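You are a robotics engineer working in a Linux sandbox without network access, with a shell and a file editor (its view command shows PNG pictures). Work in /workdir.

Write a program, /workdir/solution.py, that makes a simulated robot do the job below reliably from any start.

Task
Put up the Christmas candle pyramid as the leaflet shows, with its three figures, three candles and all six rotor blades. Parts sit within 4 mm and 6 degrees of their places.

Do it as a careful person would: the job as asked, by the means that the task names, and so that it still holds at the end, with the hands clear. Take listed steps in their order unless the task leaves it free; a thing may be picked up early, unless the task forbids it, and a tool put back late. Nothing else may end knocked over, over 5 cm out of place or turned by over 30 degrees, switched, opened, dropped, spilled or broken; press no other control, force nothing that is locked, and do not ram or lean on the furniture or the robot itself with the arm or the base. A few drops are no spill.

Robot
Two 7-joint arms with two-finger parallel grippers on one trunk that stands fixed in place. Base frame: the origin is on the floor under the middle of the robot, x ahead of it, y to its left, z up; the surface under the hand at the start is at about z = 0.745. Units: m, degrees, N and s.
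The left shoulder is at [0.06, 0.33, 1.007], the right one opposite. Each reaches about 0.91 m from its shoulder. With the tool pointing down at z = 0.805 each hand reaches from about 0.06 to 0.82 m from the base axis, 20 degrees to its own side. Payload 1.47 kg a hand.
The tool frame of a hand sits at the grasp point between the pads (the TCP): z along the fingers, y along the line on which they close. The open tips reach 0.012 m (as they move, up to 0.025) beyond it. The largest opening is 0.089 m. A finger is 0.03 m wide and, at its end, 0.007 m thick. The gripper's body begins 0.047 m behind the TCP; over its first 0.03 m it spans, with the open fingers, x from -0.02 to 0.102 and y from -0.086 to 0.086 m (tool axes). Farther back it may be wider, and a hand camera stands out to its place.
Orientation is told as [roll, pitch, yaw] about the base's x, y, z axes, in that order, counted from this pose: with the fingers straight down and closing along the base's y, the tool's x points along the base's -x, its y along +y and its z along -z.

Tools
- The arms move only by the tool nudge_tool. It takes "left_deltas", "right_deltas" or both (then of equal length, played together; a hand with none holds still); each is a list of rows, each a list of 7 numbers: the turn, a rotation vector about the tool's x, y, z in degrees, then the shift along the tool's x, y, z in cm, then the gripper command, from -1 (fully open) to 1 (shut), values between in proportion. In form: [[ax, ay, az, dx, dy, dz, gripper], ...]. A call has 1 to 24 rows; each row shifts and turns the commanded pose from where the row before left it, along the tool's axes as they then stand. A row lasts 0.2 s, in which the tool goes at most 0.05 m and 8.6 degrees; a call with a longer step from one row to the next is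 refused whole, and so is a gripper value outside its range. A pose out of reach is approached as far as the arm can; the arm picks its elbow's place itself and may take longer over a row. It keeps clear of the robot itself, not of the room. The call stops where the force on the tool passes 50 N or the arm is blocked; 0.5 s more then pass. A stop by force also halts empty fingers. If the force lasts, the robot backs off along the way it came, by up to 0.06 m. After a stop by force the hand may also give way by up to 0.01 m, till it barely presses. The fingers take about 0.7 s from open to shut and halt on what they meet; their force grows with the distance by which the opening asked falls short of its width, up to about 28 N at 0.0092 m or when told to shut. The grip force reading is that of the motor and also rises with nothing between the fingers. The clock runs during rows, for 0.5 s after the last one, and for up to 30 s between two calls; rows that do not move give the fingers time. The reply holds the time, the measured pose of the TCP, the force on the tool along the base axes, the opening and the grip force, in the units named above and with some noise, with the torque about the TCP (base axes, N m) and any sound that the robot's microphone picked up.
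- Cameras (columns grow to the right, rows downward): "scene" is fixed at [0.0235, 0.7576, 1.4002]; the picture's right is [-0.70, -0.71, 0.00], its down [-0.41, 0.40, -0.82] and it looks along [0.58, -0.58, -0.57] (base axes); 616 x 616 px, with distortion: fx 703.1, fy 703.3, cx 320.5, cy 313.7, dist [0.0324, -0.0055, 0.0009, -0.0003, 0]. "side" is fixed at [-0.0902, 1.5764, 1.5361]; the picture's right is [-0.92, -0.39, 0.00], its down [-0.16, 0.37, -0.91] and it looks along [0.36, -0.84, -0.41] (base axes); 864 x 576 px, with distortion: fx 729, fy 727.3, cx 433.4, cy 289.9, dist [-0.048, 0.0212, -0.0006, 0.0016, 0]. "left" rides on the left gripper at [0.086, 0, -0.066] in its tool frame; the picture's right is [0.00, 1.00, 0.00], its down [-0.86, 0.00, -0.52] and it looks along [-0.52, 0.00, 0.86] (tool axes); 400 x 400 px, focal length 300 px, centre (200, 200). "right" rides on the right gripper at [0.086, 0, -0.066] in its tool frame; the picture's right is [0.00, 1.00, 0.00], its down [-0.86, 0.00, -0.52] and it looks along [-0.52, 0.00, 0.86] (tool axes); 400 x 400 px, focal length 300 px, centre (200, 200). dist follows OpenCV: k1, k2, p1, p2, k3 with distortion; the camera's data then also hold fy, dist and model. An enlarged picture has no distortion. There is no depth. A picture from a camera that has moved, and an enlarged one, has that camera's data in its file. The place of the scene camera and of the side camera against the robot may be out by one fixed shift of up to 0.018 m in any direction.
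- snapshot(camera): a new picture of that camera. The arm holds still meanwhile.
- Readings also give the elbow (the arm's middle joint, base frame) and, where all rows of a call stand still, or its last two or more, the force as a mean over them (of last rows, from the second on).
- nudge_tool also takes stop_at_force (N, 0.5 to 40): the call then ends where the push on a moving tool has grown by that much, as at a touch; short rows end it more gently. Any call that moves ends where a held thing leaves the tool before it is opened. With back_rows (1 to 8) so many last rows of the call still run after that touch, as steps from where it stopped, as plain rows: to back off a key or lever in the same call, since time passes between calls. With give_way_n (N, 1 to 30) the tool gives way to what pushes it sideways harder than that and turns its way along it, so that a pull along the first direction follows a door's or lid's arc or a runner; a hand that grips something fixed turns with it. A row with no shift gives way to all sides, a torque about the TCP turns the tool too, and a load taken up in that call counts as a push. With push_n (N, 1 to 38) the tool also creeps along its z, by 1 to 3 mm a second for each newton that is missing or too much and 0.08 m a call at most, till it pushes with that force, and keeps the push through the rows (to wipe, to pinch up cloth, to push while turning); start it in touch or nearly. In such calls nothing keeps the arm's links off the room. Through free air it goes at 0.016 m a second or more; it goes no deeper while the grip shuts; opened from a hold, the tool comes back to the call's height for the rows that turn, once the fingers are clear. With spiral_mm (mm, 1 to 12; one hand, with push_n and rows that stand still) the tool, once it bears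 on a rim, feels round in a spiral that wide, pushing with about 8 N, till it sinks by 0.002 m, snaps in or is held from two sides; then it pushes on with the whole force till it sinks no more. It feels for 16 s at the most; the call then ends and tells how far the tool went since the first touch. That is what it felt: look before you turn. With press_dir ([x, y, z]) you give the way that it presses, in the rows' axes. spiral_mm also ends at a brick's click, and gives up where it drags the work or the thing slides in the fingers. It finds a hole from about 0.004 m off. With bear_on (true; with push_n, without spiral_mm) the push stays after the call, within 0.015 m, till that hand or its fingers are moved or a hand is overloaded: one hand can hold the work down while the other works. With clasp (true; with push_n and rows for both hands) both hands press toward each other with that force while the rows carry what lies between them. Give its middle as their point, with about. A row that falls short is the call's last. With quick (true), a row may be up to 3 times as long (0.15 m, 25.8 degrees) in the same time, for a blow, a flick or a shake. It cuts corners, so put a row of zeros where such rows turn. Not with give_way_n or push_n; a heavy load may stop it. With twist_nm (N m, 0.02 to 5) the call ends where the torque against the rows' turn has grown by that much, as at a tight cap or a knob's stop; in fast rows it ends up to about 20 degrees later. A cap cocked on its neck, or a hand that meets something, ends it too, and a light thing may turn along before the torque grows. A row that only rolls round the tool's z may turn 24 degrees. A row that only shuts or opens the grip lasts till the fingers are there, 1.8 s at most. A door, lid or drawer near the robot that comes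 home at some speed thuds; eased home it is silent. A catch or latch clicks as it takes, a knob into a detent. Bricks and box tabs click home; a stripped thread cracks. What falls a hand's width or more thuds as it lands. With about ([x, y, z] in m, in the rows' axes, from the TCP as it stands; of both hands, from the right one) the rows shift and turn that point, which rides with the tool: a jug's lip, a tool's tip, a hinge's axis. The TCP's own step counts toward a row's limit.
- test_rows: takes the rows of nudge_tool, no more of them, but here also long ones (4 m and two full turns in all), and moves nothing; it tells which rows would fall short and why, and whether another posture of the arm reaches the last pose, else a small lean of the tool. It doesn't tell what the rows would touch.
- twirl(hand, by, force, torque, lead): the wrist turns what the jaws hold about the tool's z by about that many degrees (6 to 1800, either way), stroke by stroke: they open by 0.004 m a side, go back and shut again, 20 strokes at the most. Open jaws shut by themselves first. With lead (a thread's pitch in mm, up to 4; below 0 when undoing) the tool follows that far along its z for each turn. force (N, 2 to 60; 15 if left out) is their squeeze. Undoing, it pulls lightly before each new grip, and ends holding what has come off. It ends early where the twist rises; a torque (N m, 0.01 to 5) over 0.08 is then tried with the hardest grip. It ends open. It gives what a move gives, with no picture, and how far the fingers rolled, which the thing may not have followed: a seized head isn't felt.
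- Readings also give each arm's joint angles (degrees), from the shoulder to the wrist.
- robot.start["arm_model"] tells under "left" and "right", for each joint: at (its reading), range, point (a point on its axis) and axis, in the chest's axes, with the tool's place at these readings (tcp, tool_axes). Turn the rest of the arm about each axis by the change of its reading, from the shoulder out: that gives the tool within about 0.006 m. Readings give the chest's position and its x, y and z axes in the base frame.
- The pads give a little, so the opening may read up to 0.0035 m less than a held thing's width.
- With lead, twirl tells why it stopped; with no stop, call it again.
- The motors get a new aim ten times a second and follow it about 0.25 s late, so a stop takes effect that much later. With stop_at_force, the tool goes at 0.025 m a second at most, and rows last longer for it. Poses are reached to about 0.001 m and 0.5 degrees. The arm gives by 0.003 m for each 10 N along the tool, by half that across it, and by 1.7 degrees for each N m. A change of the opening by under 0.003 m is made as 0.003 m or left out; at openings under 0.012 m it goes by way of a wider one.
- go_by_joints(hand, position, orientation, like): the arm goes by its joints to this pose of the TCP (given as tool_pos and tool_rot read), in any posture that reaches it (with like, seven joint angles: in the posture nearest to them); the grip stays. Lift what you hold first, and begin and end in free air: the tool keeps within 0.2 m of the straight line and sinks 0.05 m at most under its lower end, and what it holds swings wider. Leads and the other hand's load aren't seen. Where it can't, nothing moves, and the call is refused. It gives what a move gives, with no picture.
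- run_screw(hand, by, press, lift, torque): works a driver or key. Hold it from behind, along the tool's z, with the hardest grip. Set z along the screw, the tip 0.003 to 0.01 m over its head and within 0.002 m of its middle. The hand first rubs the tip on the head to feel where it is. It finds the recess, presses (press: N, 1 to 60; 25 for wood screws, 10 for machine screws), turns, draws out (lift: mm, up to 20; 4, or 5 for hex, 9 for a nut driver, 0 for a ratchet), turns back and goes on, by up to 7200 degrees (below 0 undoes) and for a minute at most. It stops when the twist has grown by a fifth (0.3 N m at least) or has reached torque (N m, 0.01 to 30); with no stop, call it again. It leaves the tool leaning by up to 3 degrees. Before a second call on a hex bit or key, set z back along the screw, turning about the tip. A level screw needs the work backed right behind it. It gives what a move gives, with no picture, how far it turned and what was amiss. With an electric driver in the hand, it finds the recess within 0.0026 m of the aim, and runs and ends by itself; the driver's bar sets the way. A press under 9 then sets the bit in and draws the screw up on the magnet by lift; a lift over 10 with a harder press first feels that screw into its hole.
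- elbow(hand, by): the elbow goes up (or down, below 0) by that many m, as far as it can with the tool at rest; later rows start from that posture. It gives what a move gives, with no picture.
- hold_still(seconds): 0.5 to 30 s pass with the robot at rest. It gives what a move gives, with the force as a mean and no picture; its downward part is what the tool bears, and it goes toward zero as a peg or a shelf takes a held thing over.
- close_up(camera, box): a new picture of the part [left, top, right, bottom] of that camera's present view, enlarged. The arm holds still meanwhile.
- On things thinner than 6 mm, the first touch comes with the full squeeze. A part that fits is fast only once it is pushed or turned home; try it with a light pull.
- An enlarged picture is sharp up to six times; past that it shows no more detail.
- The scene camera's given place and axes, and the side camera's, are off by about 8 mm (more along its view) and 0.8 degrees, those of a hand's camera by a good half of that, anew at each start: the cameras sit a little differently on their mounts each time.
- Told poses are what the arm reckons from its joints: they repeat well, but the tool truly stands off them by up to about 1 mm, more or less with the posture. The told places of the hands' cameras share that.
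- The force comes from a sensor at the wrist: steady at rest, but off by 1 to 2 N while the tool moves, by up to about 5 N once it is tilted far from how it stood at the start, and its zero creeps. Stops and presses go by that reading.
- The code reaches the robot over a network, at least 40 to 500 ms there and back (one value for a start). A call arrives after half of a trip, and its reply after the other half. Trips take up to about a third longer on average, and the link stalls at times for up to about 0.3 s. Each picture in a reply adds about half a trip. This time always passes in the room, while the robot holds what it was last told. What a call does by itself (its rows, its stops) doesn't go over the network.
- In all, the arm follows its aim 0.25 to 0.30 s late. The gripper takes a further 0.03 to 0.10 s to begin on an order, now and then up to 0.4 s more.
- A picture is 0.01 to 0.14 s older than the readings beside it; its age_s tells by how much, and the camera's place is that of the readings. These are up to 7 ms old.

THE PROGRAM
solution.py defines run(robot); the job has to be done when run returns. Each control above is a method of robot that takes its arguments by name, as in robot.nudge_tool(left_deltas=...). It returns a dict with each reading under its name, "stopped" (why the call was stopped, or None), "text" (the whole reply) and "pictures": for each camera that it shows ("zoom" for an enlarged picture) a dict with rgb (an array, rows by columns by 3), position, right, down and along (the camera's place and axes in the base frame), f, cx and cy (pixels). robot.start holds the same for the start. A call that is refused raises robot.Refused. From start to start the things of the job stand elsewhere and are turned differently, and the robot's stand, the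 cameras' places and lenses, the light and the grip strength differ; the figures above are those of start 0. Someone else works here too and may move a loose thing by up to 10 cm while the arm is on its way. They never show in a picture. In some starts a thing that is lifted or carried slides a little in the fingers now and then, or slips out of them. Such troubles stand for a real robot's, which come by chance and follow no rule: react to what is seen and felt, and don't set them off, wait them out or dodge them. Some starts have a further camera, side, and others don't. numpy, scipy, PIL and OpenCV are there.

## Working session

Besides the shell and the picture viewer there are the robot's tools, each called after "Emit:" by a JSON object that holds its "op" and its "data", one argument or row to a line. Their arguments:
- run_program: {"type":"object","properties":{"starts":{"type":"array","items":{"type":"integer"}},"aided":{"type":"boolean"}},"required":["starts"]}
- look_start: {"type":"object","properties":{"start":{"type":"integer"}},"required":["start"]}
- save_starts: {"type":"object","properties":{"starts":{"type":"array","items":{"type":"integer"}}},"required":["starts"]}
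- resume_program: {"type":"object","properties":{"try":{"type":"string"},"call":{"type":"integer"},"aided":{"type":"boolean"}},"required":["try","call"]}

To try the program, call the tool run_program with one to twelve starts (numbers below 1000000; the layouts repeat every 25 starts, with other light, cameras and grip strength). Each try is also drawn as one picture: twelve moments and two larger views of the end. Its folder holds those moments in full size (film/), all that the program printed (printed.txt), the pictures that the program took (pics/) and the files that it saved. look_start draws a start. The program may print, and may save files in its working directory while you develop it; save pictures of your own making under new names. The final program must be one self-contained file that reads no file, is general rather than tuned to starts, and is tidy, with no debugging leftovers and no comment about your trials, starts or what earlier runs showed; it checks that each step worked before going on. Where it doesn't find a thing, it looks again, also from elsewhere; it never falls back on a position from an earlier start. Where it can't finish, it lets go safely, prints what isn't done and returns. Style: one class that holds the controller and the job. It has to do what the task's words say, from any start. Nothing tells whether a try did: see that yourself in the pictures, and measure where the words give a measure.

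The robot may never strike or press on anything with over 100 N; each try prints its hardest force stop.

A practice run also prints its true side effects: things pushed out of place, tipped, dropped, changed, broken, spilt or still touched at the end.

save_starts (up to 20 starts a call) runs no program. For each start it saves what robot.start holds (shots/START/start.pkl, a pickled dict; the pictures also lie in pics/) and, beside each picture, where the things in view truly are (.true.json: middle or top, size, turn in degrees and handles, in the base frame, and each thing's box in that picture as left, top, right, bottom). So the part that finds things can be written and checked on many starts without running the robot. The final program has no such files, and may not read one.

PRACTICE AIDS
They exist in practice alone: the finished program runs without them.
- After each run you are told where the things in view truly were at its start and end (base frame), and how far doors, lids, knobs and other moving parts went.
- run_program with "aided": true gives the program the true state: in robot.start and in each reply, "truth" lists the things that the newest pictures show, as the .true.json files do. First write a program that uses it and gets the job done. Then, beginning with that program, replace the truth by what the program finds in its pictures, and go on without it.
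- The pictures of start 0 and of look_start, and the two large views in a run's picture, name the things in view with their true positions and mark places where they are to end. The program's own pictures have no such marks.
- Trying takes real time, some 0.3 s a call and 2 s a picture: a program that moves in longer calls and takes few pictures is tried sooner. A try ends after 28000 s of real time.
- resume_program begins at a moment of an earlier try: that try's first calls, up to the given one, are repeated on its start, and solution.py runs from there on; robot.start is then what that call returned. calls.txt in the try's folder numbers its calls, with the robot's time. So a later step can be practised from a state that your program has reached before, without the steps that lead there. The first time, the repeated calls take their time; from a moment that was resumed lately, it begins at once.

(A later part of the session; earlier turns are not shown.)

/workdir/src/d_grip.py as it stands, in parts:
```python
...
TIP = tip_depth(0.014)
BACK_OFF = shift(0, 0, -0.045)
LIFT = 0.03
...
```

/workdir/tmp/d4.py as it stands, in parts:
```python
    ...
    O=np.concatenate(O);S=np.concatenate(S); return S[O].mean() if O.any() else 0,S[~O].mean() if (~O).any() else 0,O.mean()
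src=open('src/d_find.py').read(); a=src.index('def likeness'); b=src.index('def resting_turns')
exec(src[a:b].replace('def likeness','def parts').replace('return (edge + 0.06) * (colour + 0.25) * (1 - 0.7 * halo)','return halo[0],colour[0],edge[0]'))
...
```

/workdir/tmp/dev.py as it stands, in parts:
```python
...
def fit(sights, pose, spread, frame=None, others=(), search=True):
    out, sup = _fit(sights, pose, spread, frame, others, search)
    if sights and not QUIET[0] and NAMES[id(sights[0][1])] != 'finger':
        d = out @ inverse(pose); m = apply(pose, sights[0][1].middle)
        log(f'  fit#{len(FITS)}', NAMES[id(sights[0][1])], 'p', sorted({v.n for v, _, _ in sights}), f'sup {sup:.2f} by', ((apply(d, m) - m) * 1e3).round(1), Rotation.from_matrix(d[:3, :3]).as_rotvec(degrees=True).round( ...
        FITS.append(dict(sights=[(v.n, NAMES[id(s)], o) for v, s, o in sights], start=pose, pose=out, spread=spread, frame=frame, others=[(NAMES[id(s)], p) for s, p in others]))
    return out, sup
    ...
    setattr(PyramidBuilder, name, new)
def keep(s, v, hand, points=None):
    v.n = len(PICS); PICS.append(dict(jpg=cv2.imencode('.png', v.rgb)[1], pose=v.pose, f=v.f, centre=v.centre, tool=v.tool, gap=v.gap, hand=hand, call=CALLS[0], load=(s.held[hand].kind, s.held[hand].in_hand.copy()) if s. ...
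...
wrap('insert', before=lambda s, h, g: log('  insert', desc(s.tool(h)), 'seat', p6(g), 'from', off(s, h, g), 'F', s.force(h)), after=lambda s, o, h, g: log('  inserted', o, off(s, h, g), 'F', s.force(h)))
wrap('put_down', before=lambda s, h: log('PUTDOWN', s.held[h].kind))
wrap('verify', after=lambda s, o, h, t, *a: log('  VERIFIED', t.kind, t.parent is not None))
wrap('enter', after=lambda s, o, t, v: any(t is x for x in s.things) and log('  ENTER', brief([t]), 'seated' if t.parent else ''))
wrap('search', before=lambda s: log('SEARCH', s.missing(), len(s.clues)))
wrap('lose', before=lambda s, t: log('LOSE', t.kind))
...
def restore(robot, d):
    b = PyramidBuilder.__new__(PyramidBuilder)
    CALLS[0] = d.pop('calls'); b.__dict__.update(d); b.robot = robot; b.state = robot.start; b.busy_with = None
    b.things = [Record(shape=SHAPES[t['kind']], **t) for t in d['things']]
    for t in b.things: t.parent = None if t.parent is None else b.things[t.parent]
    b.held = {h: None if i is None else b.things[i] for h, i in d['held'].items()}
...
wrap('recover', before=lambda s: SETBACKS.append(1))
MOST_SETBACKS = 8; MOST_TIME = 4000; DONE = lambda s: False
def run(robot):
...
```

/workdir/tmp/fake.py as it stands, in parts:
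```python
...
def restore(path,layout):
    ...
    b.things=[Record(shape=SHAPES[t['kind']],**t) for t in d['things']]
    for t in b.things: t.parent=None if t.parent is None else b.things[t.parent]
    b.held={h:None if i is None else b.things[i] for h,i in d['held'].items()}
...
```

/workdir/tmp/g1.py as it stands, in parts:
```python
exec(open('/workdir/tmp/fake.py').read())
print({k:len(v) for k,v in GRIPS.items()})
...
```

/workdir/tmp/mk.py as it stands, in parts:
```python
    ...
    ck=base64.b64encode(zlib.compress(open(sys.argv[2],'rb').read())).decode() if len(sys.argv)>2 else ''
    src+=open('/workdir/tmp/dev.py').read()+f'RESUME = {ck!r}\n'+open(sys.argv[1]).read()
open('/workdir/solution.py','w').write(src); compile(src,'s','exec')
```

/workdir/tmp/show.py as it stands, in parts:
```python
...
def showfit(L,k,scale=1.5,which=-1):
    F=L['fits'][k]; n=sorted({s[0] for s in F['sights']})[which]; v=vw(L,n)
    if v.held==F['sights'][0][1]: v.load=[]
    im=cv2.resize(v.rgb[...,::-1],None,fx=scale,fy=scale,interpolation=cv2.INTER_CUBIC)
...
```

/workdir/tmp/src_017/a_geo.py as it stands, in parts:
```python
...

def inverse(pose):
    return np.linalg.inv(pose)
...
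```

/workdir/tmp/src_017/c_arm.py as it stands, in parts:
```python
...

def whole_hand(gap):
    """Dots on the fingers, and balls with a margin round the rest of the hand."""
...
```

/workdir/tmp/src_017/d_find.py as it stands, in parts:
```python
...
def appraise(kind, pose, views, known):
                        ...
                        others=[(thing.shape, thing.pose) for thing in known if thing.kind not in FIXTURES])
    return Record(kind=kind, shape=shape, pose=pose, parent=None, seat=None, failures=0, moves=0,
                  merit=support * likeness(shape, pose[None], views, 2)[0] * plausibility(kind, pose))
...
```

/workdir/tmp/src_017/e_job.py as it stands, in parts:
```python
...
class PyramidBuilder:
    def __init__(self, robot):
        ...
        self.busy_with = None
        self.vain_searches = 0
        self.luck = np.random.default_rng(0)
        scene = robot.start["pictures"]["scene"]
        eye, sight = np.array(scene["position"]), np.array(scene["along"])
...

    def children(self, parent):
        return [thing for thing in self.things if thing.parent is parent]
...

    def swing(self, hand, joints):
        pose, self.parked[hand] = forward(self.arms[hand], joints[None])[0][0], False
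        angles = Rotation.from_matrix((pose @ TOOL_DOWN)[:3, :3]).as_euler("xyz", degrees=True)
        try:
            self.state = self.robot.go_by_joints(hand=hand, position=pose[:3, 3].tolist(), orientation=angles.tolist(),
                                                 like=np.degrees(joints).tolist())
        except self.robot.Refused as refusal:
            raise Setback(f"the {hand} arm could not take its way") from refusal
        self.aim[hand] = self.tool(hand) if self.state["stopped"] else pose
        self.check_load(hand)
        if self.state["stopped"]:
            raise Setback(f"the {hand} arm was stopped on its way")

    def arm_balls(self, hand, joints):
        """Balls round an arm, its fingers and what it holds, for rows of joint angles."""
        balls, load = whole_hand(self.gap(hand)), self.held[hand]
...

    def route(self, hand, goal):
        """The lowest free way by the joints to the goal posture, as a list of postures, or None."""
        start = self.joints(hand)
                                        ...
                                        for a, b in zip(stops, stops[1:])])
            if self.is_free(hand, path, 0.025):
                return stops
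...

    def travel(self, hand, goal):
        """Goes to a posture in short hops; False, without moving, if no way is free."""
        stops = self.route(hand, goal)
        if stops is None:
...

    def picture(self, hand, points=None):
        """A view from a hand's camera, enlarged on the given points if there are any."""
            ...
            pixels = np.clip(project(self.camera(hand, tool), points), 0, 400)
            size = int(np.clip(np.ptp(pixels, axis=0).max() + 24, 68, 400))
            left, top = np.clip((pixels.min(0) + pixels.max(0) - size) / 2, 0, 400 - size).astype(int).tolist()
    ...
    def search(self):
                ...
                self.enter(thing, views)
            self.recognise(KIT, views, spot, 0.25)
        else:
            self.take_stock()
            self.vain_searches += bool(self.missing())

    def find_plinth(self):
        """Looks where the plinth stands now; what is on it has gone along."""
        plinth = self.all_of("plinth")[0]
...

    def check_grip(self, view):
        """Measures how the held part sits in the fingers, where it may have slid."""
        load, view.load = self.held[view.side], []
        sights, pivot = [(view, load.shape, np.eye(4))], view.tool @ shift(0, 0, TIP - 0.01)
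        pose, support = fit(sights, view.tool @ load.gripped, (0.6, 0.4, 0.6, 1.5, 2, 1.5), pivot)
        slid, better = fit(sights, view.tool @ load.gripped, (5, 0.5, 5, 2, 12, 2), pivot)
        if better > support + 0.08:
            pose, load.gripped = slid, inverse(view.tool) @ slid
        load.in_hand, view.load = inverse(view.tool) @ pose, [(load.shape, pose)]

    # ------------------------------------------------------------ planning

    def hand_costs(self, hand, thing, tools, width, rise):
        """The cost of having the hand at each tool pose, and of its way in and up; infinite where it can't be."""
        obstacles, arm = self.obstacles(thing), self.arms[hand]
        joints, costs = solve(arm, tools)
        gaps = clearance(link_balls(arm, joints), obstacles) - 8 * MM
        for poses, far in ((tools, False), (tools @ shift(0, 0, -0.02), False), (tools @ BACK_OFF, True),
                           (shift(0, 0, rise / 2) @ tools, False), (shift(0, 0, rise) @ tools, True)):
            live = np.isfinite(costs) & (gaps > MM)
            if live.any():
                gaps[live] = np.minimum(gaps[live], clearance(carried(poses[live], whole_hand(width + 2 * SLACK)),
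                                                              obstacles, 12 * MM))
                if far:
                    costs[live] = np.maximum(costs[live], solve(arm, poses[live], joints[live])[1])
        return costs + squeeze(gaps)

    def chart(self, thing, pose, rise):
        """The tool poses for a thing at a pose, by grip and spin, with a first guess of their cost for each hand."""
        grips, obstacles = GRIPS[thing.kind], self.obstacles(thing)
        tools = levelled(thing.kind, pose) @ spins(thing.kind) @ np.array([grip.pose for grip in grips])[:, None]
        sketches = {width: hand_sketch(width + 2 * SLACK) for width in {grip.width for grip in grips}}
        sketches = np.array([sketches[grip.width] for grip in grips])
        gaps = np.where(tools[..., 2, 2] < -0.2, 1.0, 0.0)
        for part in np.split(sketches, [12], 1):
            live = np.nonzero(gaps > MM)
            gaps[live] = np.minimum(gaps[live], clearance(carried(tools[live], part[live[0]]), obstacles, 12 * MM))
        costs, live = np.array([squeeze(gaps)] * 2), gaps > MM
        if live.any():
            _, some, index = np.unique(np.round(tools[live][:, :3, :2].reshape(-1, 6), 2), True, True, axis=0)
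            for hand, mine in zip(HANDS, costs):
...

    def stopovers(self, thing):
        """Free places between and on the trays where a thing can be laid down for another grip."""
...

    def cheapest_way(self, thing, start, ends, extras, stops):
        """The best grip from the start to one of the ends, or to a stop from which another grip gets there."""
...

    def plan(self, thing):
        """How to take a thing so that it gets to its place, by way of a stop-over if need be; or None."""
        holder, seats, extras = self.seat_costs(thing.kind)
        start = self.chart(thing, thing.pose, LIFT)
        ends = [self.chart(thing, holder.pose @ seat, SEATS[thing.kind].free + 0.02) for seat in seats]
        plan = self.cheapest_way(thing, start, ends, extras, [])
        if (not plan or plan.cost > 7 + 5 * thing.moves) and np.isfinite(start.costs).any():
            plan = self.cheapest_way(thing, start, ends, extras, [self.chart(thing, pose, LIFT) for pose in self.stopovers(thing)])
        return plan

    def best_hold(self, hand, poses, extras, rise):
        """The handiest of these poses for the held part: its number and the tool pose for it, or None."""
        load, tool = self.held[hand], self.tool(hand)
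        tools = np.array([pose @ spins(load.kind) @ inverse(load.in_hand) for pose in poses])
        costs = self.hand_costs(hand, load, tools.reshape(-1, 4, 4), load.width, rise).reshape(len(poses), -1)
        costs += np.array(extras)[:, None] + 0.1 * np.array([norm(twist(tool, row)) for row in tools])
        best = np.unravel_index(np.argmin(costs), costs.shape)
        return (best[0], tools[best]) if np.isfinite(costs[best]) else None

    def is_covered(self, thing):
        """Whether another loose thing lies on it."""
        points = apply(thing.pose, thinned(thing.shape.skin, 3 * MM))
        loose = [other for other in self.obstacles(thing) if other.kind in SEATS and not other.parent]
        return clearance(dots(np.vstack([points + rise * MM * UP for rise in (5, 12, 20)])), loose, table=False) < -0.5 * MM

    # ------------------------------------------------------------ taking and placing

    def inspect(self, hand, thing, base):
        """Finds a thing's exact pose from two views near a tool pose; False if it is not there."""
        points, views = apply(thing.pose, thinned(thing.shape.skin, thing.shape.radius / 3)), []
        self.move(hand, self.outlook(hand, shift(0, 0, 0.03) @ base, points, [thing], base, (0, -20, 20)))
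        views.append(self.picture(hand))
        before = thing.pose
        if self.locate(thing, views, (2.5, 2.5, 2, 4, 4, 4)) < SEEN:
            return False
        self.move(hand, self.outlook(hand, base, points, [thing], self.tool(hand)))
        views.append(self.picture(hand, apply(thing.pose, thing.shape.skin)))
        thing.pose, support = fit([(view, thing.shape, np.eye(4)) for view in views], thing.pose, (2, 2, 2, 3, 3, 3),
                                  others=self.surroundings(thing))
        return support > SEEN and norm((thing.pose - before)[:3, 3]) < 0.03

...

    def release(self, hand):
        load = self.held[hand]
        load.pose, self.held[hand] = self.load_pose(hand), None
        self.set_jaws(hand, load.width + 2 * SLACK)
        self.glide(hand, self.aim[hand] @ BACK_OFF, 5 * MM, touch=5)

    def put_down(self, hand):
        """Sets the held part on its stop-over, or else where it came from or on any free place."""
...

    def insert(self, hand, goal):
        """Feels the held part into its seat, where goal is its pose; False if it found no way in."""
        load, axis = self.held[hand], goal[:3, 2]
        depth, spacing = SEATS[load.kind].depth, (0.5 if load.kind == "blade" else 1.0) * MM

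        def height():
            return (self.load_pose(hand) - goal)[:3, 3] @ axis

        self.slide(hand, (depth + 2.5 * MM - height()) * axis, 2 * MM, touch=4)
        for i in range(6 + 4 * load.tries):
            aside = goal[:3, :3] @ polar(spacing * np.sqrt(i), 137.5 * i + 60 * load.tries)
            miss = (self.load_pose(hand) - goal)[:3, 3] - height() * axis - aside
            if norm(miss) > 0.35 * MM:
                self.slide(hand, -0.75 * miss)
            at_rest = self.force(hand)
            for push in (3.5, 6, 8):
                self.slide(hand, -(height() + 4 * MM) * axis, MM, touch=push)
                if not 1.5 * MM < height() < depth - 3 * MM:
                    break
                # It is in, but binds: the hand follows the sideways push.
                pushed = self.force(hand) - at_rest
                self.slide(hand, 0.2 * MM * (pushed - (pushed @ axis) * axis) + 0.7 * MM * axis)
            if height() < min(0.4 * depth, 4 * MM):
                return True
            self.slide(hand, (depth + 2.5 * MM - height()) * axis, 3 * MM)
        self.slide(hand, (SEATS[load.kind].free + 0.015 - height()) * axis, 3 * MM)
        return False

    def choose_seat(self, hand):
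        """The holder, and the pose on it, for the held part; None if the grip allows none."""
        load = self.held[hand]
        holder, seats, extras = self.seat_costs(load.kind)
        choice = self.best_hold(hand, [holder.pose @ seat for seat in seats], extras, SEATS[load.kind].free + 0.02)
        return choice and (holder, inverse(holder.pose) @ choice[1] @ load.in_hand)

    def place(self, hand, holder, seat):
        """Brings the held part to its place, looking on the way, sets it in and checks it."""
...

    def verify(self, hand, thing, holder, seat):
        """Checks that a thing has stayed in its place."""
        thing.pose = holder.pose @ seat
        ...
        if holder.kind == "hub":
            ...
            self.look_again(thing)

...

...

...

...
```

```bash
cd /workdir; cat > tmp/ed.py <<'E'
import re
def sub(path, old, new):
    s=open(path).read(); assert s.count(old)==1,(old[:80],s.count(old)); open(path,'w').write(s.replace(old,new))
def method(name, new, path='/workdir/src/e_job.py'):
    """replace a method (new may hold several); empty removes it"""
    s=open(path).read(); m=re.search(r'^    def '+name+r'\(.*?(?=^    def |^    # -----|^\n\ndef |\Z)',s,re.S|re.M); assert m,name
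    open(path,'w').write(s[:m.start()]+(new.strip('\n')+'\n'+('' if s[m.end():].startswith('\n\ndef ') else '\n') if new else '')+s[m.end():])
J='/workdir/src/e_job.py'
E
python3 - <<'E'
exec(open('/workdir/tmp/ed.py').read())
sub('src/a_geo.py','''def inverse(pose):''','''def spun(point, degrees):
    """A turn about the upright through a point."""
    return shift(*point) @ turn("z", degrees) @ shift(*-point)


def inverse(pose):''')
sub('src/c_arm.py','''def whole_hand(gap):''','''def hand_bodies(tool, gap):
    """The fingers and the rest of a hand, as (shape, pose) bodies that hide things."""
    balls = hand_balls(gap)
    rest = Record(distance=lambda p: np.min(norm(p[:, None] - balls[:, :3]) - balls[:, 3], 1), middle=-0.15 * UP, radius=0.16)
    return [(FINGER, tool @ pose) for pose in finger_poses(gap)] + [(rest, tool)]


def whole_hand(gap):''')
method('swing','''
    def swing(self, hand, joints):
        """Goes to a near posture; along short lines where the robot declines to go by its joints."""
        poses, self.parked[hand] = forward(self.arms[hand], np.linspace(self.joints(hand), joints, 5)[1:])[0], False
        angles = Rotation.from_matrix((poses[-1] @ TOOL_DOWN)[:3, :3]).as_euler("xyz", degrees=True)
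        try:
            self.state = self.robot.go_by_joints(hand=hand, position=poses[-1, :3, 3].tolist(),
                                                 orientation=angles.tolist(), like=np.degrees(joints).tolist())
            self.aim[hand] = self.tool(hand) if self.state["stopped"] else poses[-1]
            self.check_load(hand)
        except self.robot.Refused:
            all(self.glide(hand, pose, 20 * MM) for pose in poses)
        if self.state["stopped"]:
            raise Setback(f"the {hand} arm was stopped on its way")
''')
sub(J,'''    def route(self, hand, goal):
        """The lowest free way by the joints to the goal posture, as a list of postures, or None."""''','''    def route(self, hand, goal, margin):
        """The lowest way by the joints to the goal posture that keeps the margin, as a list of postures, or None."""''')
sub(J,'if self.is_free(hand, path, 0.025):','if self.is_free(hand, path, margin):')
sub(J,'''    def travel(self, hand, goal):''','''    def travel(self, hand, goal, margin=0.025):''')
sub(J,'stops = self.route(hand, goal)','stops = self.route(hand, goal, margin)')
method('move','''
    def reach(self, hand, pose):
        """Goes to a pose: straight if it is near and the line is free, else by the joints; False if no way is free."""
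        tool = self.tool(hand)
        step = np.r_[(inverse(tool) @ pose)[:3, 3], twist(tool, pose)]
        if norm(step[:3]) < 0.15 and norm(step[3:]) < 0.55:
            line = [tool @ screw(step * share) for share in np.linspace(0, 1, 5 + int(norm(step[:3]) / (6 * MM)))]
            path, strain = solve(self.arms[hand], np.array(line), self.joints(hand))
            if np.isfinite(strain).all() and self.is_free(hand, path, 6 * MM):
                if not self.glide(hand, pose, 15 * MM):
                    raise Setback(f"the {hand} arm was stopped on its way")
                return True
        joints, strain = solve(self.arms[hand], pose)
        return np.isfinite(strain[0]) and any(self.travel(hand, joints[0], margin) for margin in (0.025, 0.013, 0.007))

    def move(self, hand, pose):
        if not self.reach(hand, pose):
            raise Setback(f"the {hand} arm found no free way")
''')
sub(J,'''    def picture(self, hand, points=None):''','''    def picture(self, hand, points=None, margin=12):''')
sub(J,'np.ptp(pixels, axis=0).max() + 24, 68, 400','np.ptp(pixels, axis=0).max() + 2 * margin, 68, 400')
method('locate','''
    def misfit(self, thing, pose):
        """How far above its seat, or above the table or tray under it, a pose would leave a thing."""
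        if thing.parent:
            return pose[2, 3] - thing.seat[2, 3] - thing.parent.pose[2, 3] + self.misfit(thing.parent, thing.parent.pose)
        points = apply(pose, thing.shape.skin)
        foot = points[np.argmin(points[:, 2])]
        return foot[2] - self.floor(foot[None])[0]

    def locate(self, thing, views, spread, members=(), angles=(0,)):
        """Fits a thing, with these of its parts, to the views; tells the share of its edges that they confirm."""
        sights = [(view, member.shape, inverse(thing.pose) @ member.pose) for member in (thing, *members) for view in views]
        others = self.surroundings(*(self.family(thing) if len(angles) > 1 else [thing]))
        fits = [(*fit(sights, thing.pose @ turn("z", angle), spread, others=others), angle) for angle in angles]
        pose, support, _ = max(fits, key=lambda result: result[1] - abs(result[2]) / 3000)
        # Pictures are least sure of depth: a thing that seems to hover or sink a little is set on what bears it.
        off = self.misfit(thing, pose)
        if 0.8 * MM < abs(off) < 3.2 * MM and not (thing.kind == "blade" and tilt(pose) < 15):
            level = fit(sights, shift(0, 0, np.sign(off) * 0.5 * MM - off) @ pose, (2, 2, 0.02, *spread[3:]), others=others)
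            pose, support = level if level[1] > 0.8 * support else (pose, support)
        if support > SEEN:
            self.relocate(thing, pose)
        return support
''')
sub(J,'''    def children(self, parent):''','''    def floor(self, spots):
        """The height of the table, or of a tray's floor, at each of the spots."""
        probes = dots(np.c_[spots[:, :2], np.full(len(spots), TABLE + 3 * MM)])[:, None]
        return TABLE + 6 * MM * (clearance(probes, self.all_of("frame tray", "blade tray"), table=False) < 0)

    def children(self, parent):''')
method('check_grip','''
    def check_grip(self, view):
        """Refines how the held part sits in the fingers; False if it seems to have slid."""
        load, view.load = self.held[view.side], []
        sights, pivot = [(view, load.shape, np.eye(4))], view.tool @ PADS
        pose, support = fit(sights, view.tool @ load.gripped, (0.5, 0.4, 0.5, 1.5, 1, 1.5), pivot)
        _, elsewhere = fit(sights, view.tool @ load.gripped, (5, 0.5, 5, 2, 12, 2), pivot)
        load.in_hand, view.load = inverse(view.tool) @ pose, [(load.shape, pose)]
        return support > max(SEEN, elsewhere - 0.1)

    def side_views(self, hand, points):
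        """A view of points near this hand from the other hand's camera, set right by the fingers in it; or none."""
        other, tool, target = HANDS[hand == "left"], self.tool(hand), points.mean(0)
        screens = hand_bodies(tool, self.gap(hand))
        small = [item for item in self.surroundings() if item[0].radius < 0.1]
        own_sight = self.camera(hand, tool).pose[:3, 3] - target

        def drawback(pose):
            eye = self.camera(other, pose).pose[:3, 3]
            return hidden(points, eye, screens + small).mean() - min(angle_between(eye - target, own_sight), 70) / 90

        self.set_jaws(other, 0.006)
        if not self.go_to(other, sorted(self.viewpoints(other, target, 0.3, 35, 0), key=drawback)):
            return []
        view = self.picture(other, np.vstack([points, apply(screens[0][1], FINGER_POINTS)]))
        self.park(other)
        view.hand, view.load = view.hand + screens, [(self.held[hand].shape, self.load_pose(hand))]
        error, support = fit([(view, *finger) for finger in screens[:2]], np.eye(4), (2, 2, 2, 0.1, 0.1, 0.1))
        view.pose = inverse(error) @ view.pose
        return [view] if support > 0.7 * SEEN else []

    def measure_grip(self, views):
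        """Finds anew how the held part sits in the fingers, from the hand's own view and any others."""
        load, tool = self.held[views[0].side], views[0].tool
        for view in views:
            view.load = []
        sights, pivot = [(view, load.shape, np.eye(4)) for view in views], tool @ PADS
        guesses = [pivot @ turn("y", angle) @ inverse(PADS) @ load.gripped for angle in (0, -14, 14, -30, 30)]
        pose, _ = max((fit(sights, guess, (5, 0.5, 5, 2, 7, 2), pivot) for guess in guesses), key=lambda result: result[1])
        pose, support = fit(sights, pose, (1.5, 0.5, 1.5, 2, 3, 2), pivot)
        if support > SEEN:
            load.gripped = load.in_hand = inverse(tool) @ pose
        for view in views:
            view.load = [(load.shape, tool @ load.in_hand)]
''')
sub('src/d_grip.py','BACK_OFF =','PADS = shift(0, 0, TIP - 0.01)\nBACK_OFF =')
method('stopovers','''
    def stopovers(self, thing, attitude):
        """Free places between and on the trays where a thing can be laid down in this attitude."""
        trays, others = self.all_of("frame tray", "blade tray"), self.obstacles(thing)
        first, second = (apply(holder.pose, np.linspace([-0.1, 0, 0], [0.1, 0, 0], 9)) for holder in trays)
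        spots = np.vstack([first + share * (second - first) for share in np.linspace(-0.15, 1.15, 33)])
        spots[:, 2] = self.floor(spots)
        disc = np.array([polar((thing.shape.radius + 5 * MM) * np.sqrt(i / 150), 137.5 * i) for i in range(151)])
        spots = spots[clearance(np.array([dots(spot + disc + 3 * MM * UP) for spot in spots]), others, table=False) > 2 * MM]
        room = clearance(dots(spots + 0.05 * UP)[:, None], self.obstacles(thing, *trays), 0.15, table=False)
        chosen = []
        for spot in spots[np.argsort(-room)]:
            if len(chosen) < 4 and all(norm(spot - other) > 0.1 for other in chosen):
                chosen.append(spot)
        resting = shift(*-attitude[:3, :3] @ thing.shape.middle - attitude[:3, 3]) @ attitude
        resting[2, 3] -= lowest(thing.shape, resting) + TABLE
        return [shift(*spot) @ turn("z", angle) @ resting for spot, angle in product(chosen, range(0, 360, 45))]
''')
method('cheapest_way','''
    def examine(self, thing, chart, side, grip):
        """Replaces the first guess of a chart's costs, for one hand and one grip, by the real ones."""
        hand, live = HANDS[side], np.isfinite(chart.costs[side, grip])
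        costs = self.hand_costs(hand, thing, chart.tools[grip, live], GRIPS[thing.kind][grip].width, chart.rise)
        chart.costs[side, grip, live] = costs + chart.whims[side, grip, live] + 0.15 * self.parked[hand]
        chart.checked[side, grip] = True

    def cheapest_way(self, thing, start, stops=(), limit=np.inf):
        """The best grip from the start to an open seat, or to a stop from which another grip gets there; or None."""
        holder, seats, extras = self.seat_costs(thing.kind)
        ends = [self.chart(thing, holder.pose @ seat, SEATS[thing.kind].free + 0.02) for seat in seats]
        grips, charts, first_stop = GRIPS[thing.kind], [start, *ends, *stops], len(ends) + 1
        own = np.array([grip.cost for grip in grips])
        exact = np.where([grip.exact for grip in grips], own, np.inf)
        best = np.array([chart.costs.min(-1) for chart in charts])
        for _ in range(500):
            finishes = best[1:first_stop] + extras[:, None, None] + exact
            onward = best[first_stop:] + finishes.min(0)
            totals = best[0] + np.vstack([best[:1] + np.inf, finishes,
                                          best[first_stop:] + own + onward.min((1, 2), keepdims=True) + 1.5])
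            if totals.min() >= limit:
                break
            target, side, grip = np.unravel_index(np.argmin(totals), totals.shape)
            needs = [(0, side, grip), (target, side, grip)]
            if target >= first_stop:
                second = np.unravel_index(np.argmin(onward[target - first_stop]), best[0].shape)
                needs += [(target, *second), (1 + np.argmin(finishes[:, second[0], second[1]]), *second)]
            unchecked = next((need for need in needs if not charts[need[0]].checked[need[1:]]), None)
            if unchecked is None:
                tool = start.tools[grip, np.argmin(start.costs[side, grip])]
                return Record(cost=totals.min(), hand=HANDS[side], thing=thing, width=grips[grip].width,
                              grip=inverse(thing.pose) @ tool, stop=charts[target].pose if target >= first_stop else None)
            self.examine(thing, charts[unchecked[0]], *unchecked[1:])
            best[unchecked] = charts[unchecked[0]].costs[unchecked[1:]].min()
        return None
''')
method('plan','''
    def plan(self, thing):
        """How to take a thing so that it gets to its place, by way of a stop-over if need be; or None."""
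        start = self.chart(thing, thing.pose, LIFT)
        plan = self.cheapest_way(thing, start)
        if (not plan or plan.cost > 7 + 5 * thing.moves) and np.isfinite(start.costs).any():
            poses = self.stopovers(thing, LYING.get(thing.kind, np.eye(4)))
            plan = self.cheapest_way(thing, start, [self.chart(thing, pose, LIFT) for pose in poses]) or plan
        return plan

    def best_spin(self, hub, blade):
        """The turn of the rotor that brings an open slot best within reach for a blade."""
        rest, start = hub.pose, self.chart(blade, blade.pose, LIFT)
        best, least = 0, np.inf
        for angle in sorted(range(-150, 181, 30), key=abs):
            effort = 1.2 * bool(angle) + abs(angle) / 100
            self.relocate(hub, spun(rest[:3, 3], angle) @ rest)
            plan = least > effort + 2 and self.cheapest_way(blade, start, limit=least - effort)
            if plan:
                best, least = angle, plan.cost + effort
        self.relocate(hub, rest)
        return best

    def plan_spin(self, hub, angle):
        """How to take the hub by its knob so that the hand can turn it by this angle; or None."""
        rest, change, grips = hub.pose, spun(hub.pose[:3, 3], angle), GRIPS["hub"]
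        chart, plans = self.chart(hub, rest, 0), []
        for hand, guesses in zip(HANDS, chart.costs + np.array([grip.cost for grip in grips])[:, None]):
            order = np.argsort(guesses, None)[:min(300, np.isfinite(guesses).sum())]
            if not len(order):
                continue
            tools, arm = chart.tools.reshape(-1, 4, 4)[order], self.arms[hand]
            costs = guesses.ravel()[order] + self.hand_costs(hand, hub, tools, grips[0].width, 0)
            costs += solve(arm, change @ tools, solve(arm, tools)[0])[1]
            self.relocate(hub, change @ rest)
            costs += self.hand_costs(hand, hub, change @ tools, grips[0].width, 0)
            self.relocate(hub, rest)
            plans += [Record(cost=cost, hand=hand, thing=hub, width=grips[0].width, grip=inverse(rest) @ tool)
                      for cost, tool in zip(costs, tools) if np.isfinite(cost)]
        return min(plans, key=lambda plan: plan.cost, default=None)
''')
method('inspect','''
    def inspect(self, plan):
        """Finds a thing's exact pose from two views on the way to the planned grip; False if it is not there."""
        hand, thing, before = plan.hand, plan.thing, plan.thing.pose
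        base, points = before @ plan.grip @ BACK_OFF, apply(before, thinned(thing.shape.skin, thing.shape.radius / 3))
        self.clear_for(hand)
        self.set_jaws(hand, plan.width + 2 * SLACK)
        self.move(hand, self.outlook(hand, shift(0, 0, 0.03) @ base, points, [thing], base, (0, -20, 20)))
        views = [self.picture(hand)]
        if self.locate(thing, views, (2.5, 2.5, 2, 4, 4, 4)) < SEEN:
            return False
        self.move(hand, self.outlook(hand, base, points, [thing], self.tool(hand)))
        views.append(self.picture(hand, apply(thing.pose, thing.shape.skin)))
        return self.locate(thing, views, (2, 2, 2, 3, 3, 3)) > SEEN and norm((thing.pose - before)[:3, 3]) < 0.03
''')
method('take','''
    def grasp(self, plan):
        """Closes the fingers on a thing as planned."""
        hand, thing = plan.hand, plan.thing
        goal = thing.pose @ plan.grip
        if clearance(carried(goal, whole_hand(plan.width + 2 * SLACK)), self.obstacles(thing)) < -0.5 * MM:
            raise Setback(f"the {thing.kind} lies otherwise than it seemed")
        self.move(hand, goal @ shift(0, 0, -0.035))
        if self.glide(hand, goal @ shift(0, 0, -0.01), 5 * MM, touch=5):
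            self.glide(hand, goal, 2 * MM, touch=4)
        if norm((self.tool(hand) - goal)[:3, 3]) > 2.5 * MM:
            self.glide(hand, goal @ BACK_OFF)
            raise Setback(f"the fingers met something on their way to the {thing.kind}")
        self.set_jaws(hand, 0)
        if not -4.5 * MM < self.gap(hand) - plan.width < 2.5 * MM:
            self.let_go(hand, max(plan.width, self.gap(hand)))
            raise Setback(f"the fingers did not close on the {thing.kind}")

    def let_go(self, hand, width):
        self.set_jaws(hand, width + 2 * SLACK)
        self.glide(hand, self.aim[hand] @ BACK_OFF, 5 * MM, touch=5)

    def spin(self, plan, angle):
        """Turns the rotor by the hub's knob."""
        hand, hub = plan.hand, plan.thing
        if not self.inspect(plan):
            raise Setback("the hub can't be made out")
        self.grasp(plan)
        start, in_hand = self.aim[hand], inverse(self.tool(hand)) @ hub.pose
        for part in np.linspace(0, angle, 1 + abs(angle) // 15)[1:]:
            if not self.glide(hand, spun(hub.pose[:3, 3], part) @ start, touch=8):
                break
        self.relocate(hub, self.tool(hand) @ in_hand)
        self.let_go(hand, plan.width)

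    def take(self, plan):
        """Looks closely at a thing, grips it and lifts it."""
        hand, thing = plan.hand, plan.thing
        if not self.inspect(plan):
            self.lose(thing)
            raise Setback(f"the {thing.kind} is not where it was")
        if self.note_if_seated(thing):
            return
        self.grasp(plan)
        thing.gripped = inverse(self.tool(hand)) @ thing.pose
        thing.gripped[1, 3] -= apply(thing.gripped @ plan.grip, PADS[:3, 3])[1]
        thing.in_hand, thing.width, thing.stop, thing.origin = thing.gripped, plan.width, plan.stop, thing.pose
        thing.tries, self.held[hand] = 0, thing
        if not self.slide(hand, LIFT * UP, 3 * MM, touch=15):
            self.release(hand)
            raise Setback(f"the {thing.kind} is caught")
''')
method('release','''
    def release(self, hand):
        load = self.held[hand]
        load.pose, self.held[hand] = self.load_pose(hand), None
        self.let_go(hand, load.width)
''')
method('put_down','''
    def resting_places(self, load, attitude):
        """Sets of poses in which to leave a held part, from the best to the last resort."""
        yield [load.origin if load.stop is None else load.stop]
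        for rise, way in product((0, 0.012, 0.025), (LYING.get(load.kind, np.eye(4)), attitude)):
            yield [shift(0, 0, rise) @ pose for pose in self.stopovers(load, way)]

    def put_down(self, hand):
        """Sets the held part on its stop-over, or else where it came from or on any free place."""
        load = self.held[hand]
        for poses in filter(None, self.resting_places(load, self.load_pose(hand))):
            choice = self.best_hold(hand, poses, np.zeros(len(poses)), LIFT)
            if choice is not None and self.reach(hand, shift(0, 0, LIFT) @ choice):
                break
        else:
            raise Setback(f"there is no place for the {load.kind}")
        if self.slide(hand, (0.008 - LIFT) * UP, 4 * MM, touch=4):
            self.slide(hand, -0.011 * UP, MM, touch=3)
        self.release(hand)
        load.moves += 1
''')
method('best_hold','''
    def best_hold(self, hand, poses, extras, rise):
        """The tool pose for the handiest of these poses of the held part, or None."""
        load, tool = self.held[hand], self.tool(hand)
        tools = np.array([pose @ spins(load.kind) @ inverse(load.in_hand) for pose in poses])
        costs = self.hand_costs(hand, load, tools.reshape(-1, 4, 4), load.width, rise).reshape(len(poses), -1)
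        costs += np.array(extras)[:, None] + 0.1 * np.array([norm(twist(tool, row)) for row in tools])
        best = np.unravel_index(np.argmin(costs), costs.shape)
        return tools[best] if np.isfinite(costs[best]) else None
''')
method('choose_seat','''
    def choose_seat(self, hand):
        """The pose on its holder for the held part; None if the grip allows none."""
        load = self.held[hand]
        holder, seats, extras = self.seat_costs(load.kind)
        tool = self.best_hold(hand, [holder.pose @ seat for seat in seats], extras, SEATS[load.kind].free + 0.02)
        return None if tool is None else inverse(holder.pose) @ tool @ load.in_hand
''')
method('insert','''
    def insert(self, hand, goal):
        """Feels the held part into its seat, where goal is its pose; False if it found no way in."""
        load, axis, across = self.held[hand], goal[:3, 2], self.tool(hand)[:3, 1]
        depth, spacing = SEATS[load.kind].depth, (0.8 if load.kind == "blade" else 2.0) * MM
        # The camera is less sure along its line of sight than across it, so most tries lie that way.
        ways = spacing * np.array([unit(np.cross(across, axis)), unit(across - (across @ axis) * axis)])
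        spots = sorted(product(range(-4, 5), range(-2, 3)), key=lambda spot: spot[0] ** 2 + 3 * spot[1] ** 2)

        def offset():
            return (self.load_pose(hand) - goal)[:3, 3]

        rim = depth
        for spot in spots[:5 + 6 * load.tries]:
            self.slide(hand, (rim + 2.5 * MM - offset() @ axis) * axis, 2 * MM, touch=4)
            miss = offset() - (offset() @ axis) * axis - spot @ ways
            if norm(miss) > 0.3 * MM:
                self.slide(hand, -0.85 * miss)
            self.slide(hand, -(offset() @ axis + 5 * MM) * axis, MM, touch=3.5)
            if offset() @ axis < rim - depth / 2:
                self.slide(hand, -(max(offset() @ axis, 0) + 5 * MM) * axis, MM, touch=7)
                return True
            rim = np.clip(offset() @ axis, rim, depth + 2 * MM)
        self.slide(hand, (SEATS[load.kind].free + 0.015 - offset() @ axis) * axis, 3 * MM)
        return False
''')
method('place','''
    def place(self, hand, seat):
        """Brings the held part to its place, looking on the way, sets it in and checks it."""
        load = self.held[hand]
        holder, free = self.all_of(SEATS[load.kind].holder)[0], SEATS[load.kind].free
        pegs = self.all_of("pillar") if load.kind == "yoke" else []

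        def hover(height):
            return holder.pose @ seat @ shift(0, 0, free + height) @ inverse(load.in_hand)

        def mouth(radius):
            ring = around(66, 10, 3) if pegs else around(radius, free / MM, 8)
            return (holder.pose @ seat @ np.array(ring))[:, :3, 3]

        def outline():
            return apply(self.load_pose(hand), thinned(load.shape.skin, load.shape.radius / 4))

        self.move(hand, self.outlook(hand, hover(0.035), mouth(8), [holder, *pegs], hover(0.01), (0, -25, 25)))
        views = [self.picture(hand)]
        if not self.locate_holder(holder, views[0]):
            self.find_plinth()
            raise Setback(f"the {holder.kind} is not where it was")
        grip_view = self.picture(hand, outline(), 30)
        if not self.check_grip(grip_view) or load.tries:
            views += self.side_views(hand, np.vstack([outline(), mouth(12)]))
            self.measure_grip([grip_view, *views[1:]])
        seat = self.choose_seat(hand)
        if seat is None:
            raise Setback(f"the {load.kind} can't be set in with this grip")
        self.move(hand, self.outlook(hand, hover(0.012), mouth(8), [holder, *pegs], self.tool(hand)))
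        views.append(self.picture(hand, mouth(30)))
        if self.locate(holder, views, PLAY[holder.kind], pegs) < SEEN:
            raise Setback(f"the {holder.kind} can't be made out")
        self.move(hand, hover(0.007))
        views.append(self.picture(hand, np.vstack([mouth(15), outline()])))
        self.check_grip(views[-1])
        self.locate(holder, views, np.multiply(PLAY[holder.kind], 0.5), pegs)
        self.glide(hand, hover(0.004), 2 * MM, touch=4)
        if not self.insert(hand, holder.pose @ seat):
            raise Setback(f"the {load.kind} did not go in")
        self.release(hand)
        self.verify(hand, load, holder, seat)
''')
method('verify','''
    def verify(self, hand, thing, holder, seat):
        """Checks that a thing has stayed in its place."""
        thing.pose = holder.pose @ seat
        shown = [thing, holder] if thing.kind == "blade" else [thing]
        view = self.picture(hand, np.vstack([apply(part.pose, part.shape.skin) for part in shown]))
        if thing.kind == "blade":
            self.locate(holder, [view], PLAY["hub"])
            thing.pose = holder.pose @ seat
        thing.pose, support = fit([(view, thing.shape, np.eye(4))], thing.pose, (0.5, 0.5, 2.5, 3, 3, 3), thing.pose,
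                                  self.surroundings(thing))
        if support < SEEN or not self.note_if_seated(thing):
            self.look_again(thing)
''')
method('deliver','''
    def deliver(self, hand):
        """Sets the held part in if it is due and the grip allows it, else puts it down."""
        load = self.busy_with = self.held[hand]
        seat = self.choose_seat(hand) if load.stop is None and load.tries < 4 and load.kind in self.due() else None
        try:
            if seat is None:
                self.put_down(hand)
            else:
                self.place(hand, seat)
        finally:
            load.tries += 1
''')
method('fetch','''
    def line_up(self, blade):
        """Turns the rotor if that makes a blade easier to set in; tells whether it did."""
        hub = self.all_of("hub")[0]
        angle = int(np.clip(self.best_spin(hub, blade), -90, 90)) if blade.spins < 4 else 0
        plan = angle and self.plan_spin(hub, angle)
        if plan:
            blade.spins += 1
            self.spin(plan, angle)
        return bool(plan)

    def fetch(self):
        """Takes the next part: awkward ones first, while there is a choice of places."""
        loose = [thing for thing in self.all_of(*self.due()) if not thing.parent]
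        loose.sort(key=lambda thing: (self.is_covered(thing), thing.failures // 2, -round(tilt(thing.pose) / 20)))
        for thing in loose:
            self.busy_with = thing
            if thing.kind == "blade" and self.line_up(thing):
                return
            plan = self.plan(thing)
            if plan:
                self.take(plan)
                return
        self.look_again(self.busy_with)
        raise Setback(f"no grip suits the {self.busy_with.kind}")
''')
sub('src/d_find.py','failures=0, moves=0,','failures=0, moves=0, spins=0,')
sub(J,'except Setback as setback:','except (Setback, self.robot.Refused) as setback:')
# dev
sub('tmp/dev.py','def keep(s, v, hand, points=None):','def keep(s, v, hand, *a):')
sub('tmp/dev.py',"for t in d['things']]\n    for t in b.things: t.parent","for t in d['things']]\n    for t in b.things: t.spins = getattr(t, 'spins', 0); t.parent")
sub('tmp/fake.py',"for t in b.things: t.parent=","for t in b.things: t.spins=getattr(t,'spins',0); t.parent=")
sub('tmp/dev.py',"wrap('put_down',","""wrap('spin', before=lambda s, p, a: log('SPIN', a, p.hand, f'cost {p.cost:.1f}', desc(p.thing.pose @ p.grip)), after=lambda s, o, p, a: log('  spun', p6(p.thing.pose)))
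wrap('let_go', before=lambda s, h, w: log('  letgo gap', s.gap(h), 'F', s.force(h)))
wrap('check_grip', after=lambda s, o, v: o or log('  SLID?'))
wrap('measure_grip', before=lambda s, vs: setattr(s.held[vs[0].side], 'was', s.held[vs[0].side].gripped), after=lambda s, o, vs: log('  MEASURED', len(vs), p6(inverse(s.held[vs[0].side].was) @ s.held[vs[0].side].gripped)))
_slide = PyramidBuilder.slide; PECKS = []
def slide(s, h, way, step=10 * MM, touch=None):
    o = _slide(s, h, way, step, touch)
    if touch in (3.5, 7) and s.held[h] and GOAL: PECKS.append((inverse(GOAL[0]) @ s.load_pose(h))[:3, 3].dot(1e3 * np.eye(3)).round(1).tolist())
    return o
PyramidBuilder.slide = slide; GOAL = []
wrap('insert', before=lambda s, h, g: (GOAL.insert(0, g), PECKS.clear()), after=lambda s, o, h, g: log('  pecks', PECKS))
wrap('put_down',""")
sub('tmp/dev.py',"if sights and not QUIET[0] and NAMES[id(sights[0][1])] != 'finger':","if sights and not QUIET[0] and hasattr(sights[0][0], 'n') and (NAMES[id(sights[0][1])] != 'finger' or len(sights) == 2):")
sub('tmp/dev.py',"d = out @ inverse(pose); m = apply(pose, sights[0][1].middle)","d = out @ inverse(pose); m = apply(pose @ sights[0][2], sights[0][1].middle)")
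sub('tmp/dev.py',"others=[(NAMES[id(s)], p) for s, p in others]))","others=[(NAMES[id(s)], p) for s, p in others if id(s) in NAMES], poses={v.n: v.pose for v, _, _ in sights}))")
sub('tmp/show.py',"v=vw(L,n)\n","v=vw(L,n); v.pose=F.get('poses',{}).get(n,v.pose)\n")
E
cat > tmp/g2.py <<'E'
exec(open('/workdir/tmp/fake.py').read())
for run,ck,l in (('017_start45',578,45),('017_start46',584,46)):
    r,b=restore(f'runs/{run}/ck{ck}.pkl',l); hub=b.all_of('hub')[0]; print(run,p6(hub.pose).round())
    for i in range(12):
        loose=[t for t in b.all_of('blade') if not t.parent]
        if not loose: break
        loose.sort(key=lambda thing: (b.is_covered(thing), -round(tilt(thing.pose) / 20))); t=loose[0]; t0=time.time()
        a=int(np.clip(b.best_spin(hub,t),-90,90))
        if a:
            p=b.plan_spin(hub,a); print('  spin',a,p and (p.hand,round(p.cost,1),desc(hub.pose@p.grip),p6(p.grip).round()),f'{time.time()-t0:.1f}s')
            if p: b.relocate(hub,spun(hub.pose[:3,3],a)@hub.pose); continue
        p=b.plan(t); print(p6(t.pose).round(),p.hand,round(p.cost,1),desc(t.pose@p.grip),end=' ')
        if p.stop is not None: t.pose=p.stop; t.moves+=1; print('stop',p6(p.stop).round(),f'{time.time()-t0:.1f}s'); continue
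        t.in_hand=inverse(p.grip); t.width=p.width; b.held[p.hand]=t; s=b.choose_seat(p.hand); b.held[p.hand]=None
        t.pose=hub.pose@s; b.note_if_seated(t); print('->',round(heading(t.pose[:3,0])),desc(t.pose@p.grip),f'{time.time()-t0:.1f}s')
E
time OMP_NUM_THREADS=1 python3 tmp/g2.py
```

```text
017_start45 [610. 101. 889.  -0.   0. 164.]
[ 622. -286.  762.  -34.    7.   33.] left 3.1 az-41 ln34 -> 44 az43 ln15 0.5s
[764. -94. 756. -33.   8.  90.] right 7.1 az86 ln37 stop [545. 310. 764. -32.  10.  45.] 4.5s
[545. 310. 764. -32.  10.  45.] left 2.7 az-83 ln40L -> -136 az43 ln15L 0.6s
[698. -68. 766.  -3.   2. -90.] right 4.1 az93 ln47 -> 164 az-16 ln45 0.9s
[633. -67. 765.  -1.   3. -90.] left 3.9 az-92 ln33 -> -16 az-16 ln35 0.8s
[567. -67. 765.  -2.   3. -90.] right 4.2 az92 ln48 -> -76 az104 ln45 0.8s
[ 567. -190.  765.    1.    2.  -90.] right 3.9 az-89 ln33 -> 104 az104 ln35 0.6s
017_start46 [ 657.  168.  889.   -0.   -0. -120.]
[ 654. -176.  760.  -36.    6. -115.] right 4.6 az94 ln61 -> -180 az0 ln45 1.8s
[ 727. -193.  760.  -35.    8. -109.] right 6.9 az91 ln70 -> -120 az60 ln55 2.0s
  spin -30 ('left', np.float64(1.9), 'az30 ln15', array([ -6.,   3.,  58., 180., -15., 150.])) 2.7s
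[ 793.   14.  757.  -28.    4. -136.] right 4.3 az68 ln55 -> -90 az90 ln45 1.0s
  spin -60 ('left', np.float64(2.3), 'az-157 ln0', array([  0.,   0.,  55., 180.,   0., 120.])) 2.5s
[633. -17. 765.  -2.   3. -90.] left 3.3 az-99 ln13 -> -30 az-30 ln15 0.3s
[567. -17. 766.  -2.   3. -91.] right 4.2 az91 ln48 -> -90 az90 ln45 1.0s
[ 567. -139.  765.   -1.    2.  -90.] left 3.7 az-91 ln33 -> 30 az30 ln35 0.5s
real	0m22.654s
user	0m22.322s
sys	0m0.320s
```

```bash
cd /workdir; python3 - <<'E'
exec(open('/workdir/tmp/ed.py').read())
method('advance','''
    def check_rotor(self):
        """Looks over the finished rotor, and closely at any blade that seems amiss."""
        hub = self.all_of("hub")[0]
        views = self.survey([(hub.pose[:3, 3], 0.33, 20, side) for side in (35, -35)])
        self.locate(hub, views, PLAY["hub"], self.children(hub), range(-20, 21, 20))
        for blade in self.children(hub):
            blade.parent = None
            if self.locate(blade, views, (0.7, 0.7, 2, 3, 3, 2)) < SEEN or not self.note_if_seated(blade):
                self.look_again(blade)
        self.finished = not self.due()

    def advance(self):
        """Takes the next step of the job."""
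        holding, self.busy_with = [hand for hand in HANDS if self.held[hand]], None
        loose = [thing for thing in self.all_of(*self.due()) if not thing.parent]
        can_go_on = loose and not self.clues and not set(self.missing()) & set(FIXTURES)
        if holding:
            self.deliver(holding[0])
        elif self.missing() and not (can_go_on and self.vain_searches >= 2):
            self.search()
        elif loose:
            self.fetch(loose)
        else:
            self.check_rotor()
''')
sub(J,'''    def fetch(self):
        """Takes the next part: awkward ones first, while there is a choice of places."""
        loose = [thing for thing in self.all_of(*self.due()) if not thing.parent]
''','''    def fetch(self, loose):
        """Takes one of the parts that are due: awkward ones first, while there is a choice of places."""
''')
sub(J,'while self.due() and setbacks < 40 and self.vain_searches < 4:','while not self.finished and setbacks < 40 and self.vain_searches < 5:')
sub(J,'        self.vain_searches = 0\n','        self.vain_searches = 0\n        self.finished = False\n')
sub(J,'''            self.recognise(KIT, views, spot, 0.25)
        else:
            self.take_stock()
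            self.vain_searches += bool(self.missing())
''','''            self.recognise(KIT, views, spot, 0.25)
        else:
            self.take_stock()
            self.vain_searches += bool(self.missing())
        if not self.missing():
            self.clues, self.vain_searches = [], 0
''')
sub(J,'''        with suppress(Setback):
            self.get_ready()
            self.build()
        self.leave()
        undone = [f"{self.to_do(kind)} x {kind}" for kinds in ORDER for kind in kinds if self.to_do(kind)]
        print("Not done: " + ", ".join(undone) if undone else "The pyramid is up.")
''','''        try:
            with suppress(Setback):
                self.get_ready()
            self.build()
        finally:
            self.leave()
            undone = [f"{self.to_do(kind)} x {kind}" for kinds in ORDER for kind in kinds if self.to_do(kind)]
            print("Not done: " + ", ".join(undone) if undone else "The pyramid is up.")
''')
sub('tmp/dev.py',"b.busy_with = None\n","b.busy_with = None; b.finished = False\n")
sub('tmp/dev.py',"wrap('search',","wrap('check_rotor', before=lambda s: log('CHECK ROTOR'), after=lambda s, o: log('  rotor', p6(s.all_of('hub')[0].pose), [p6(inverse(s.all_of('hub')[0].pose @ t.seat) @ t.pose) for t in s.all_of('blade') if t.parent]))\nwrap('search',")
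sub('tmp/dev.py',"MOST_SETBACKS = 8; MOST_TIME = 4000","MOST_SETBACKS = 10; MOST_TIME = 6500")
E
cat > tmp/m4.py <<'E'
_check = PyramidBuilder.check_grip; TURN = [0]
def forced(s, v):
    ok = _check(s, v); TURN[0] += 1
    return ok and TURN[0] % 6 != 3
PyramidBuilder.check_grip = forced
def main(b):
    b.run()
E
python3 tmp/mk.py tmp/m4.py; cat > tmp/g3.py <<'E'
exec(open('/workdir/tmp/fake.py').read())
# side views offline: is a viewpoint found for each delivery?
class Done(Exception): pass
import re
for run,l in (('017_start45',45),('017_start46',46)):
  for ck in sorted(int(re.findall(r'ck(\d+)',f)[0]) for f in glob.glob(f'runs/{run}/ck*.pkl')):
    r,b=restore(f'runs/{run}/ck{ck}.pkl',l); hs=[h for h in HANDS if b.held[h]]
    if not hs or b.held[hs[0]].stop is not None or ck>600: continue
    h=hs[0]; ld=b.held[h]; n=[0]; t0=time.time()
    def pic(hand,points=None,margin=12):
        if hand!=h:
            eye=b.camera(hand,b.tool(hand)).pose[:3,3]; m=points.mean(0)
            print(run,ck,ld.kind,h,desc(b.tool(h)),'| other',desc(b.tool(hand)),'apart',round(angle_between(eye-m,b.camera(h,b.tool(h)).pose[:3,3]-m)),'hidden',round(hidden(points,eye,hand_bodies(b.tool(h),b.gap(h))).mean(),2),'calls',r.n-n[0],f'{time.time()-t0:.1f}s'); raise Done
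        n[0]=r.n
    b.picture=pic; b.locate_holder=lambda *a:True; b.check_grip=lambda v:False
    def mg(v): print(run,ck,ld.kind,'NO VIEW'); raise Done
    b.measure_grip=mg
    try: b.deliver(h)
    except Done: pass
    except Setback as e: print(run,ck,ld.kind,e)
E
time OMP_NUM_THREADS=1 python3 tmp/g3.py
```

```text
017_start45 101 turntable left az95 ln15 | other az88 ln77 apart 94 hidden 0.43 calls 4 0.7s
017_start45 133 fir left az51 ln10L | other az38 ln77 apart 7 hidden 0.66 calls 5 0.8s
017_start45 178 fir left az101 ln10L | other az84 ln87 apart 18 hidden 0.46 calls 4 1.1s
017_start45 202 snowman left az146 ln10L | other az13 ln77 apart 104 hidden 0.53 calls 5 1.0s
017_start45 248 candle left az-39 ln40 | other az84 ln87 apart 63 hidden 0.64 calls 4 0.6s
017_start45 275 candle left az125 ln10L | other az14 ln87 apart 95 hidden 0.7 calls 5 0.7s
017_start45 303 candle left az141 ln10L | other az15 ln67 apart 92 hidden 0.65 calls 5 1.1sTraceback (most recent call last):
  File "/workdir/tmp/g3.py", line 18, in <module>
    try: b.deliver(h)
         ~~~~~~~~~^^^
  File "/workdir/src/e_job.py", line 865, in deliver
    self.place(hand, seat)
    ~~~~~~~~~~^^^^^^^^^^^^
  File "/workdir/src/e_job.py", line 794, in place
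    self.move(hand, self.outlook(hand, hover(0.035), mouth(8), [holder, *pegs], hover(0.01), (0, -25, 25)))
    ~~~~~~~~~^^^^^^^^^^^^^^^^^^^^^^^^^^^^^^^^^^^^^^^^^^^^^^^^^^^^^^^^^^^^^^^^^^^^^^^^^^^^^^^^^^^^^^^^^^^^^^
  File "/workdir/src/e_job.py", line 243, in move
    if not self.reach(hand, pose):
           ~~~~~~~~~~^^^^^^^^^^^^
  File "/workdir/src/e_job.py", line 236, in reach
    if not self.glide(hand, pose, 15 * MM):
           ~~~~~~~~~~^^^^^^^^^^^^^^^^^^^^^
  File "/workdir/src/e_job.py", line 144, in glide
    self.check_load(hand)
    ~~~~~~~~~~~~~~~^^^^^^
  File "/workdir/src/e_job.py", line 120, in check_load
    if load and self.gap(hand) < 0.5 * load.width:
                ^^^^^^^^^^^^^^^^^^^^^^^^^^^^^^^^^
TypeError: '<' not supported between instances of 'NoneType' and 'float'

real	0m8.510s
user	0m8.265s
sys	0m0.220s
```

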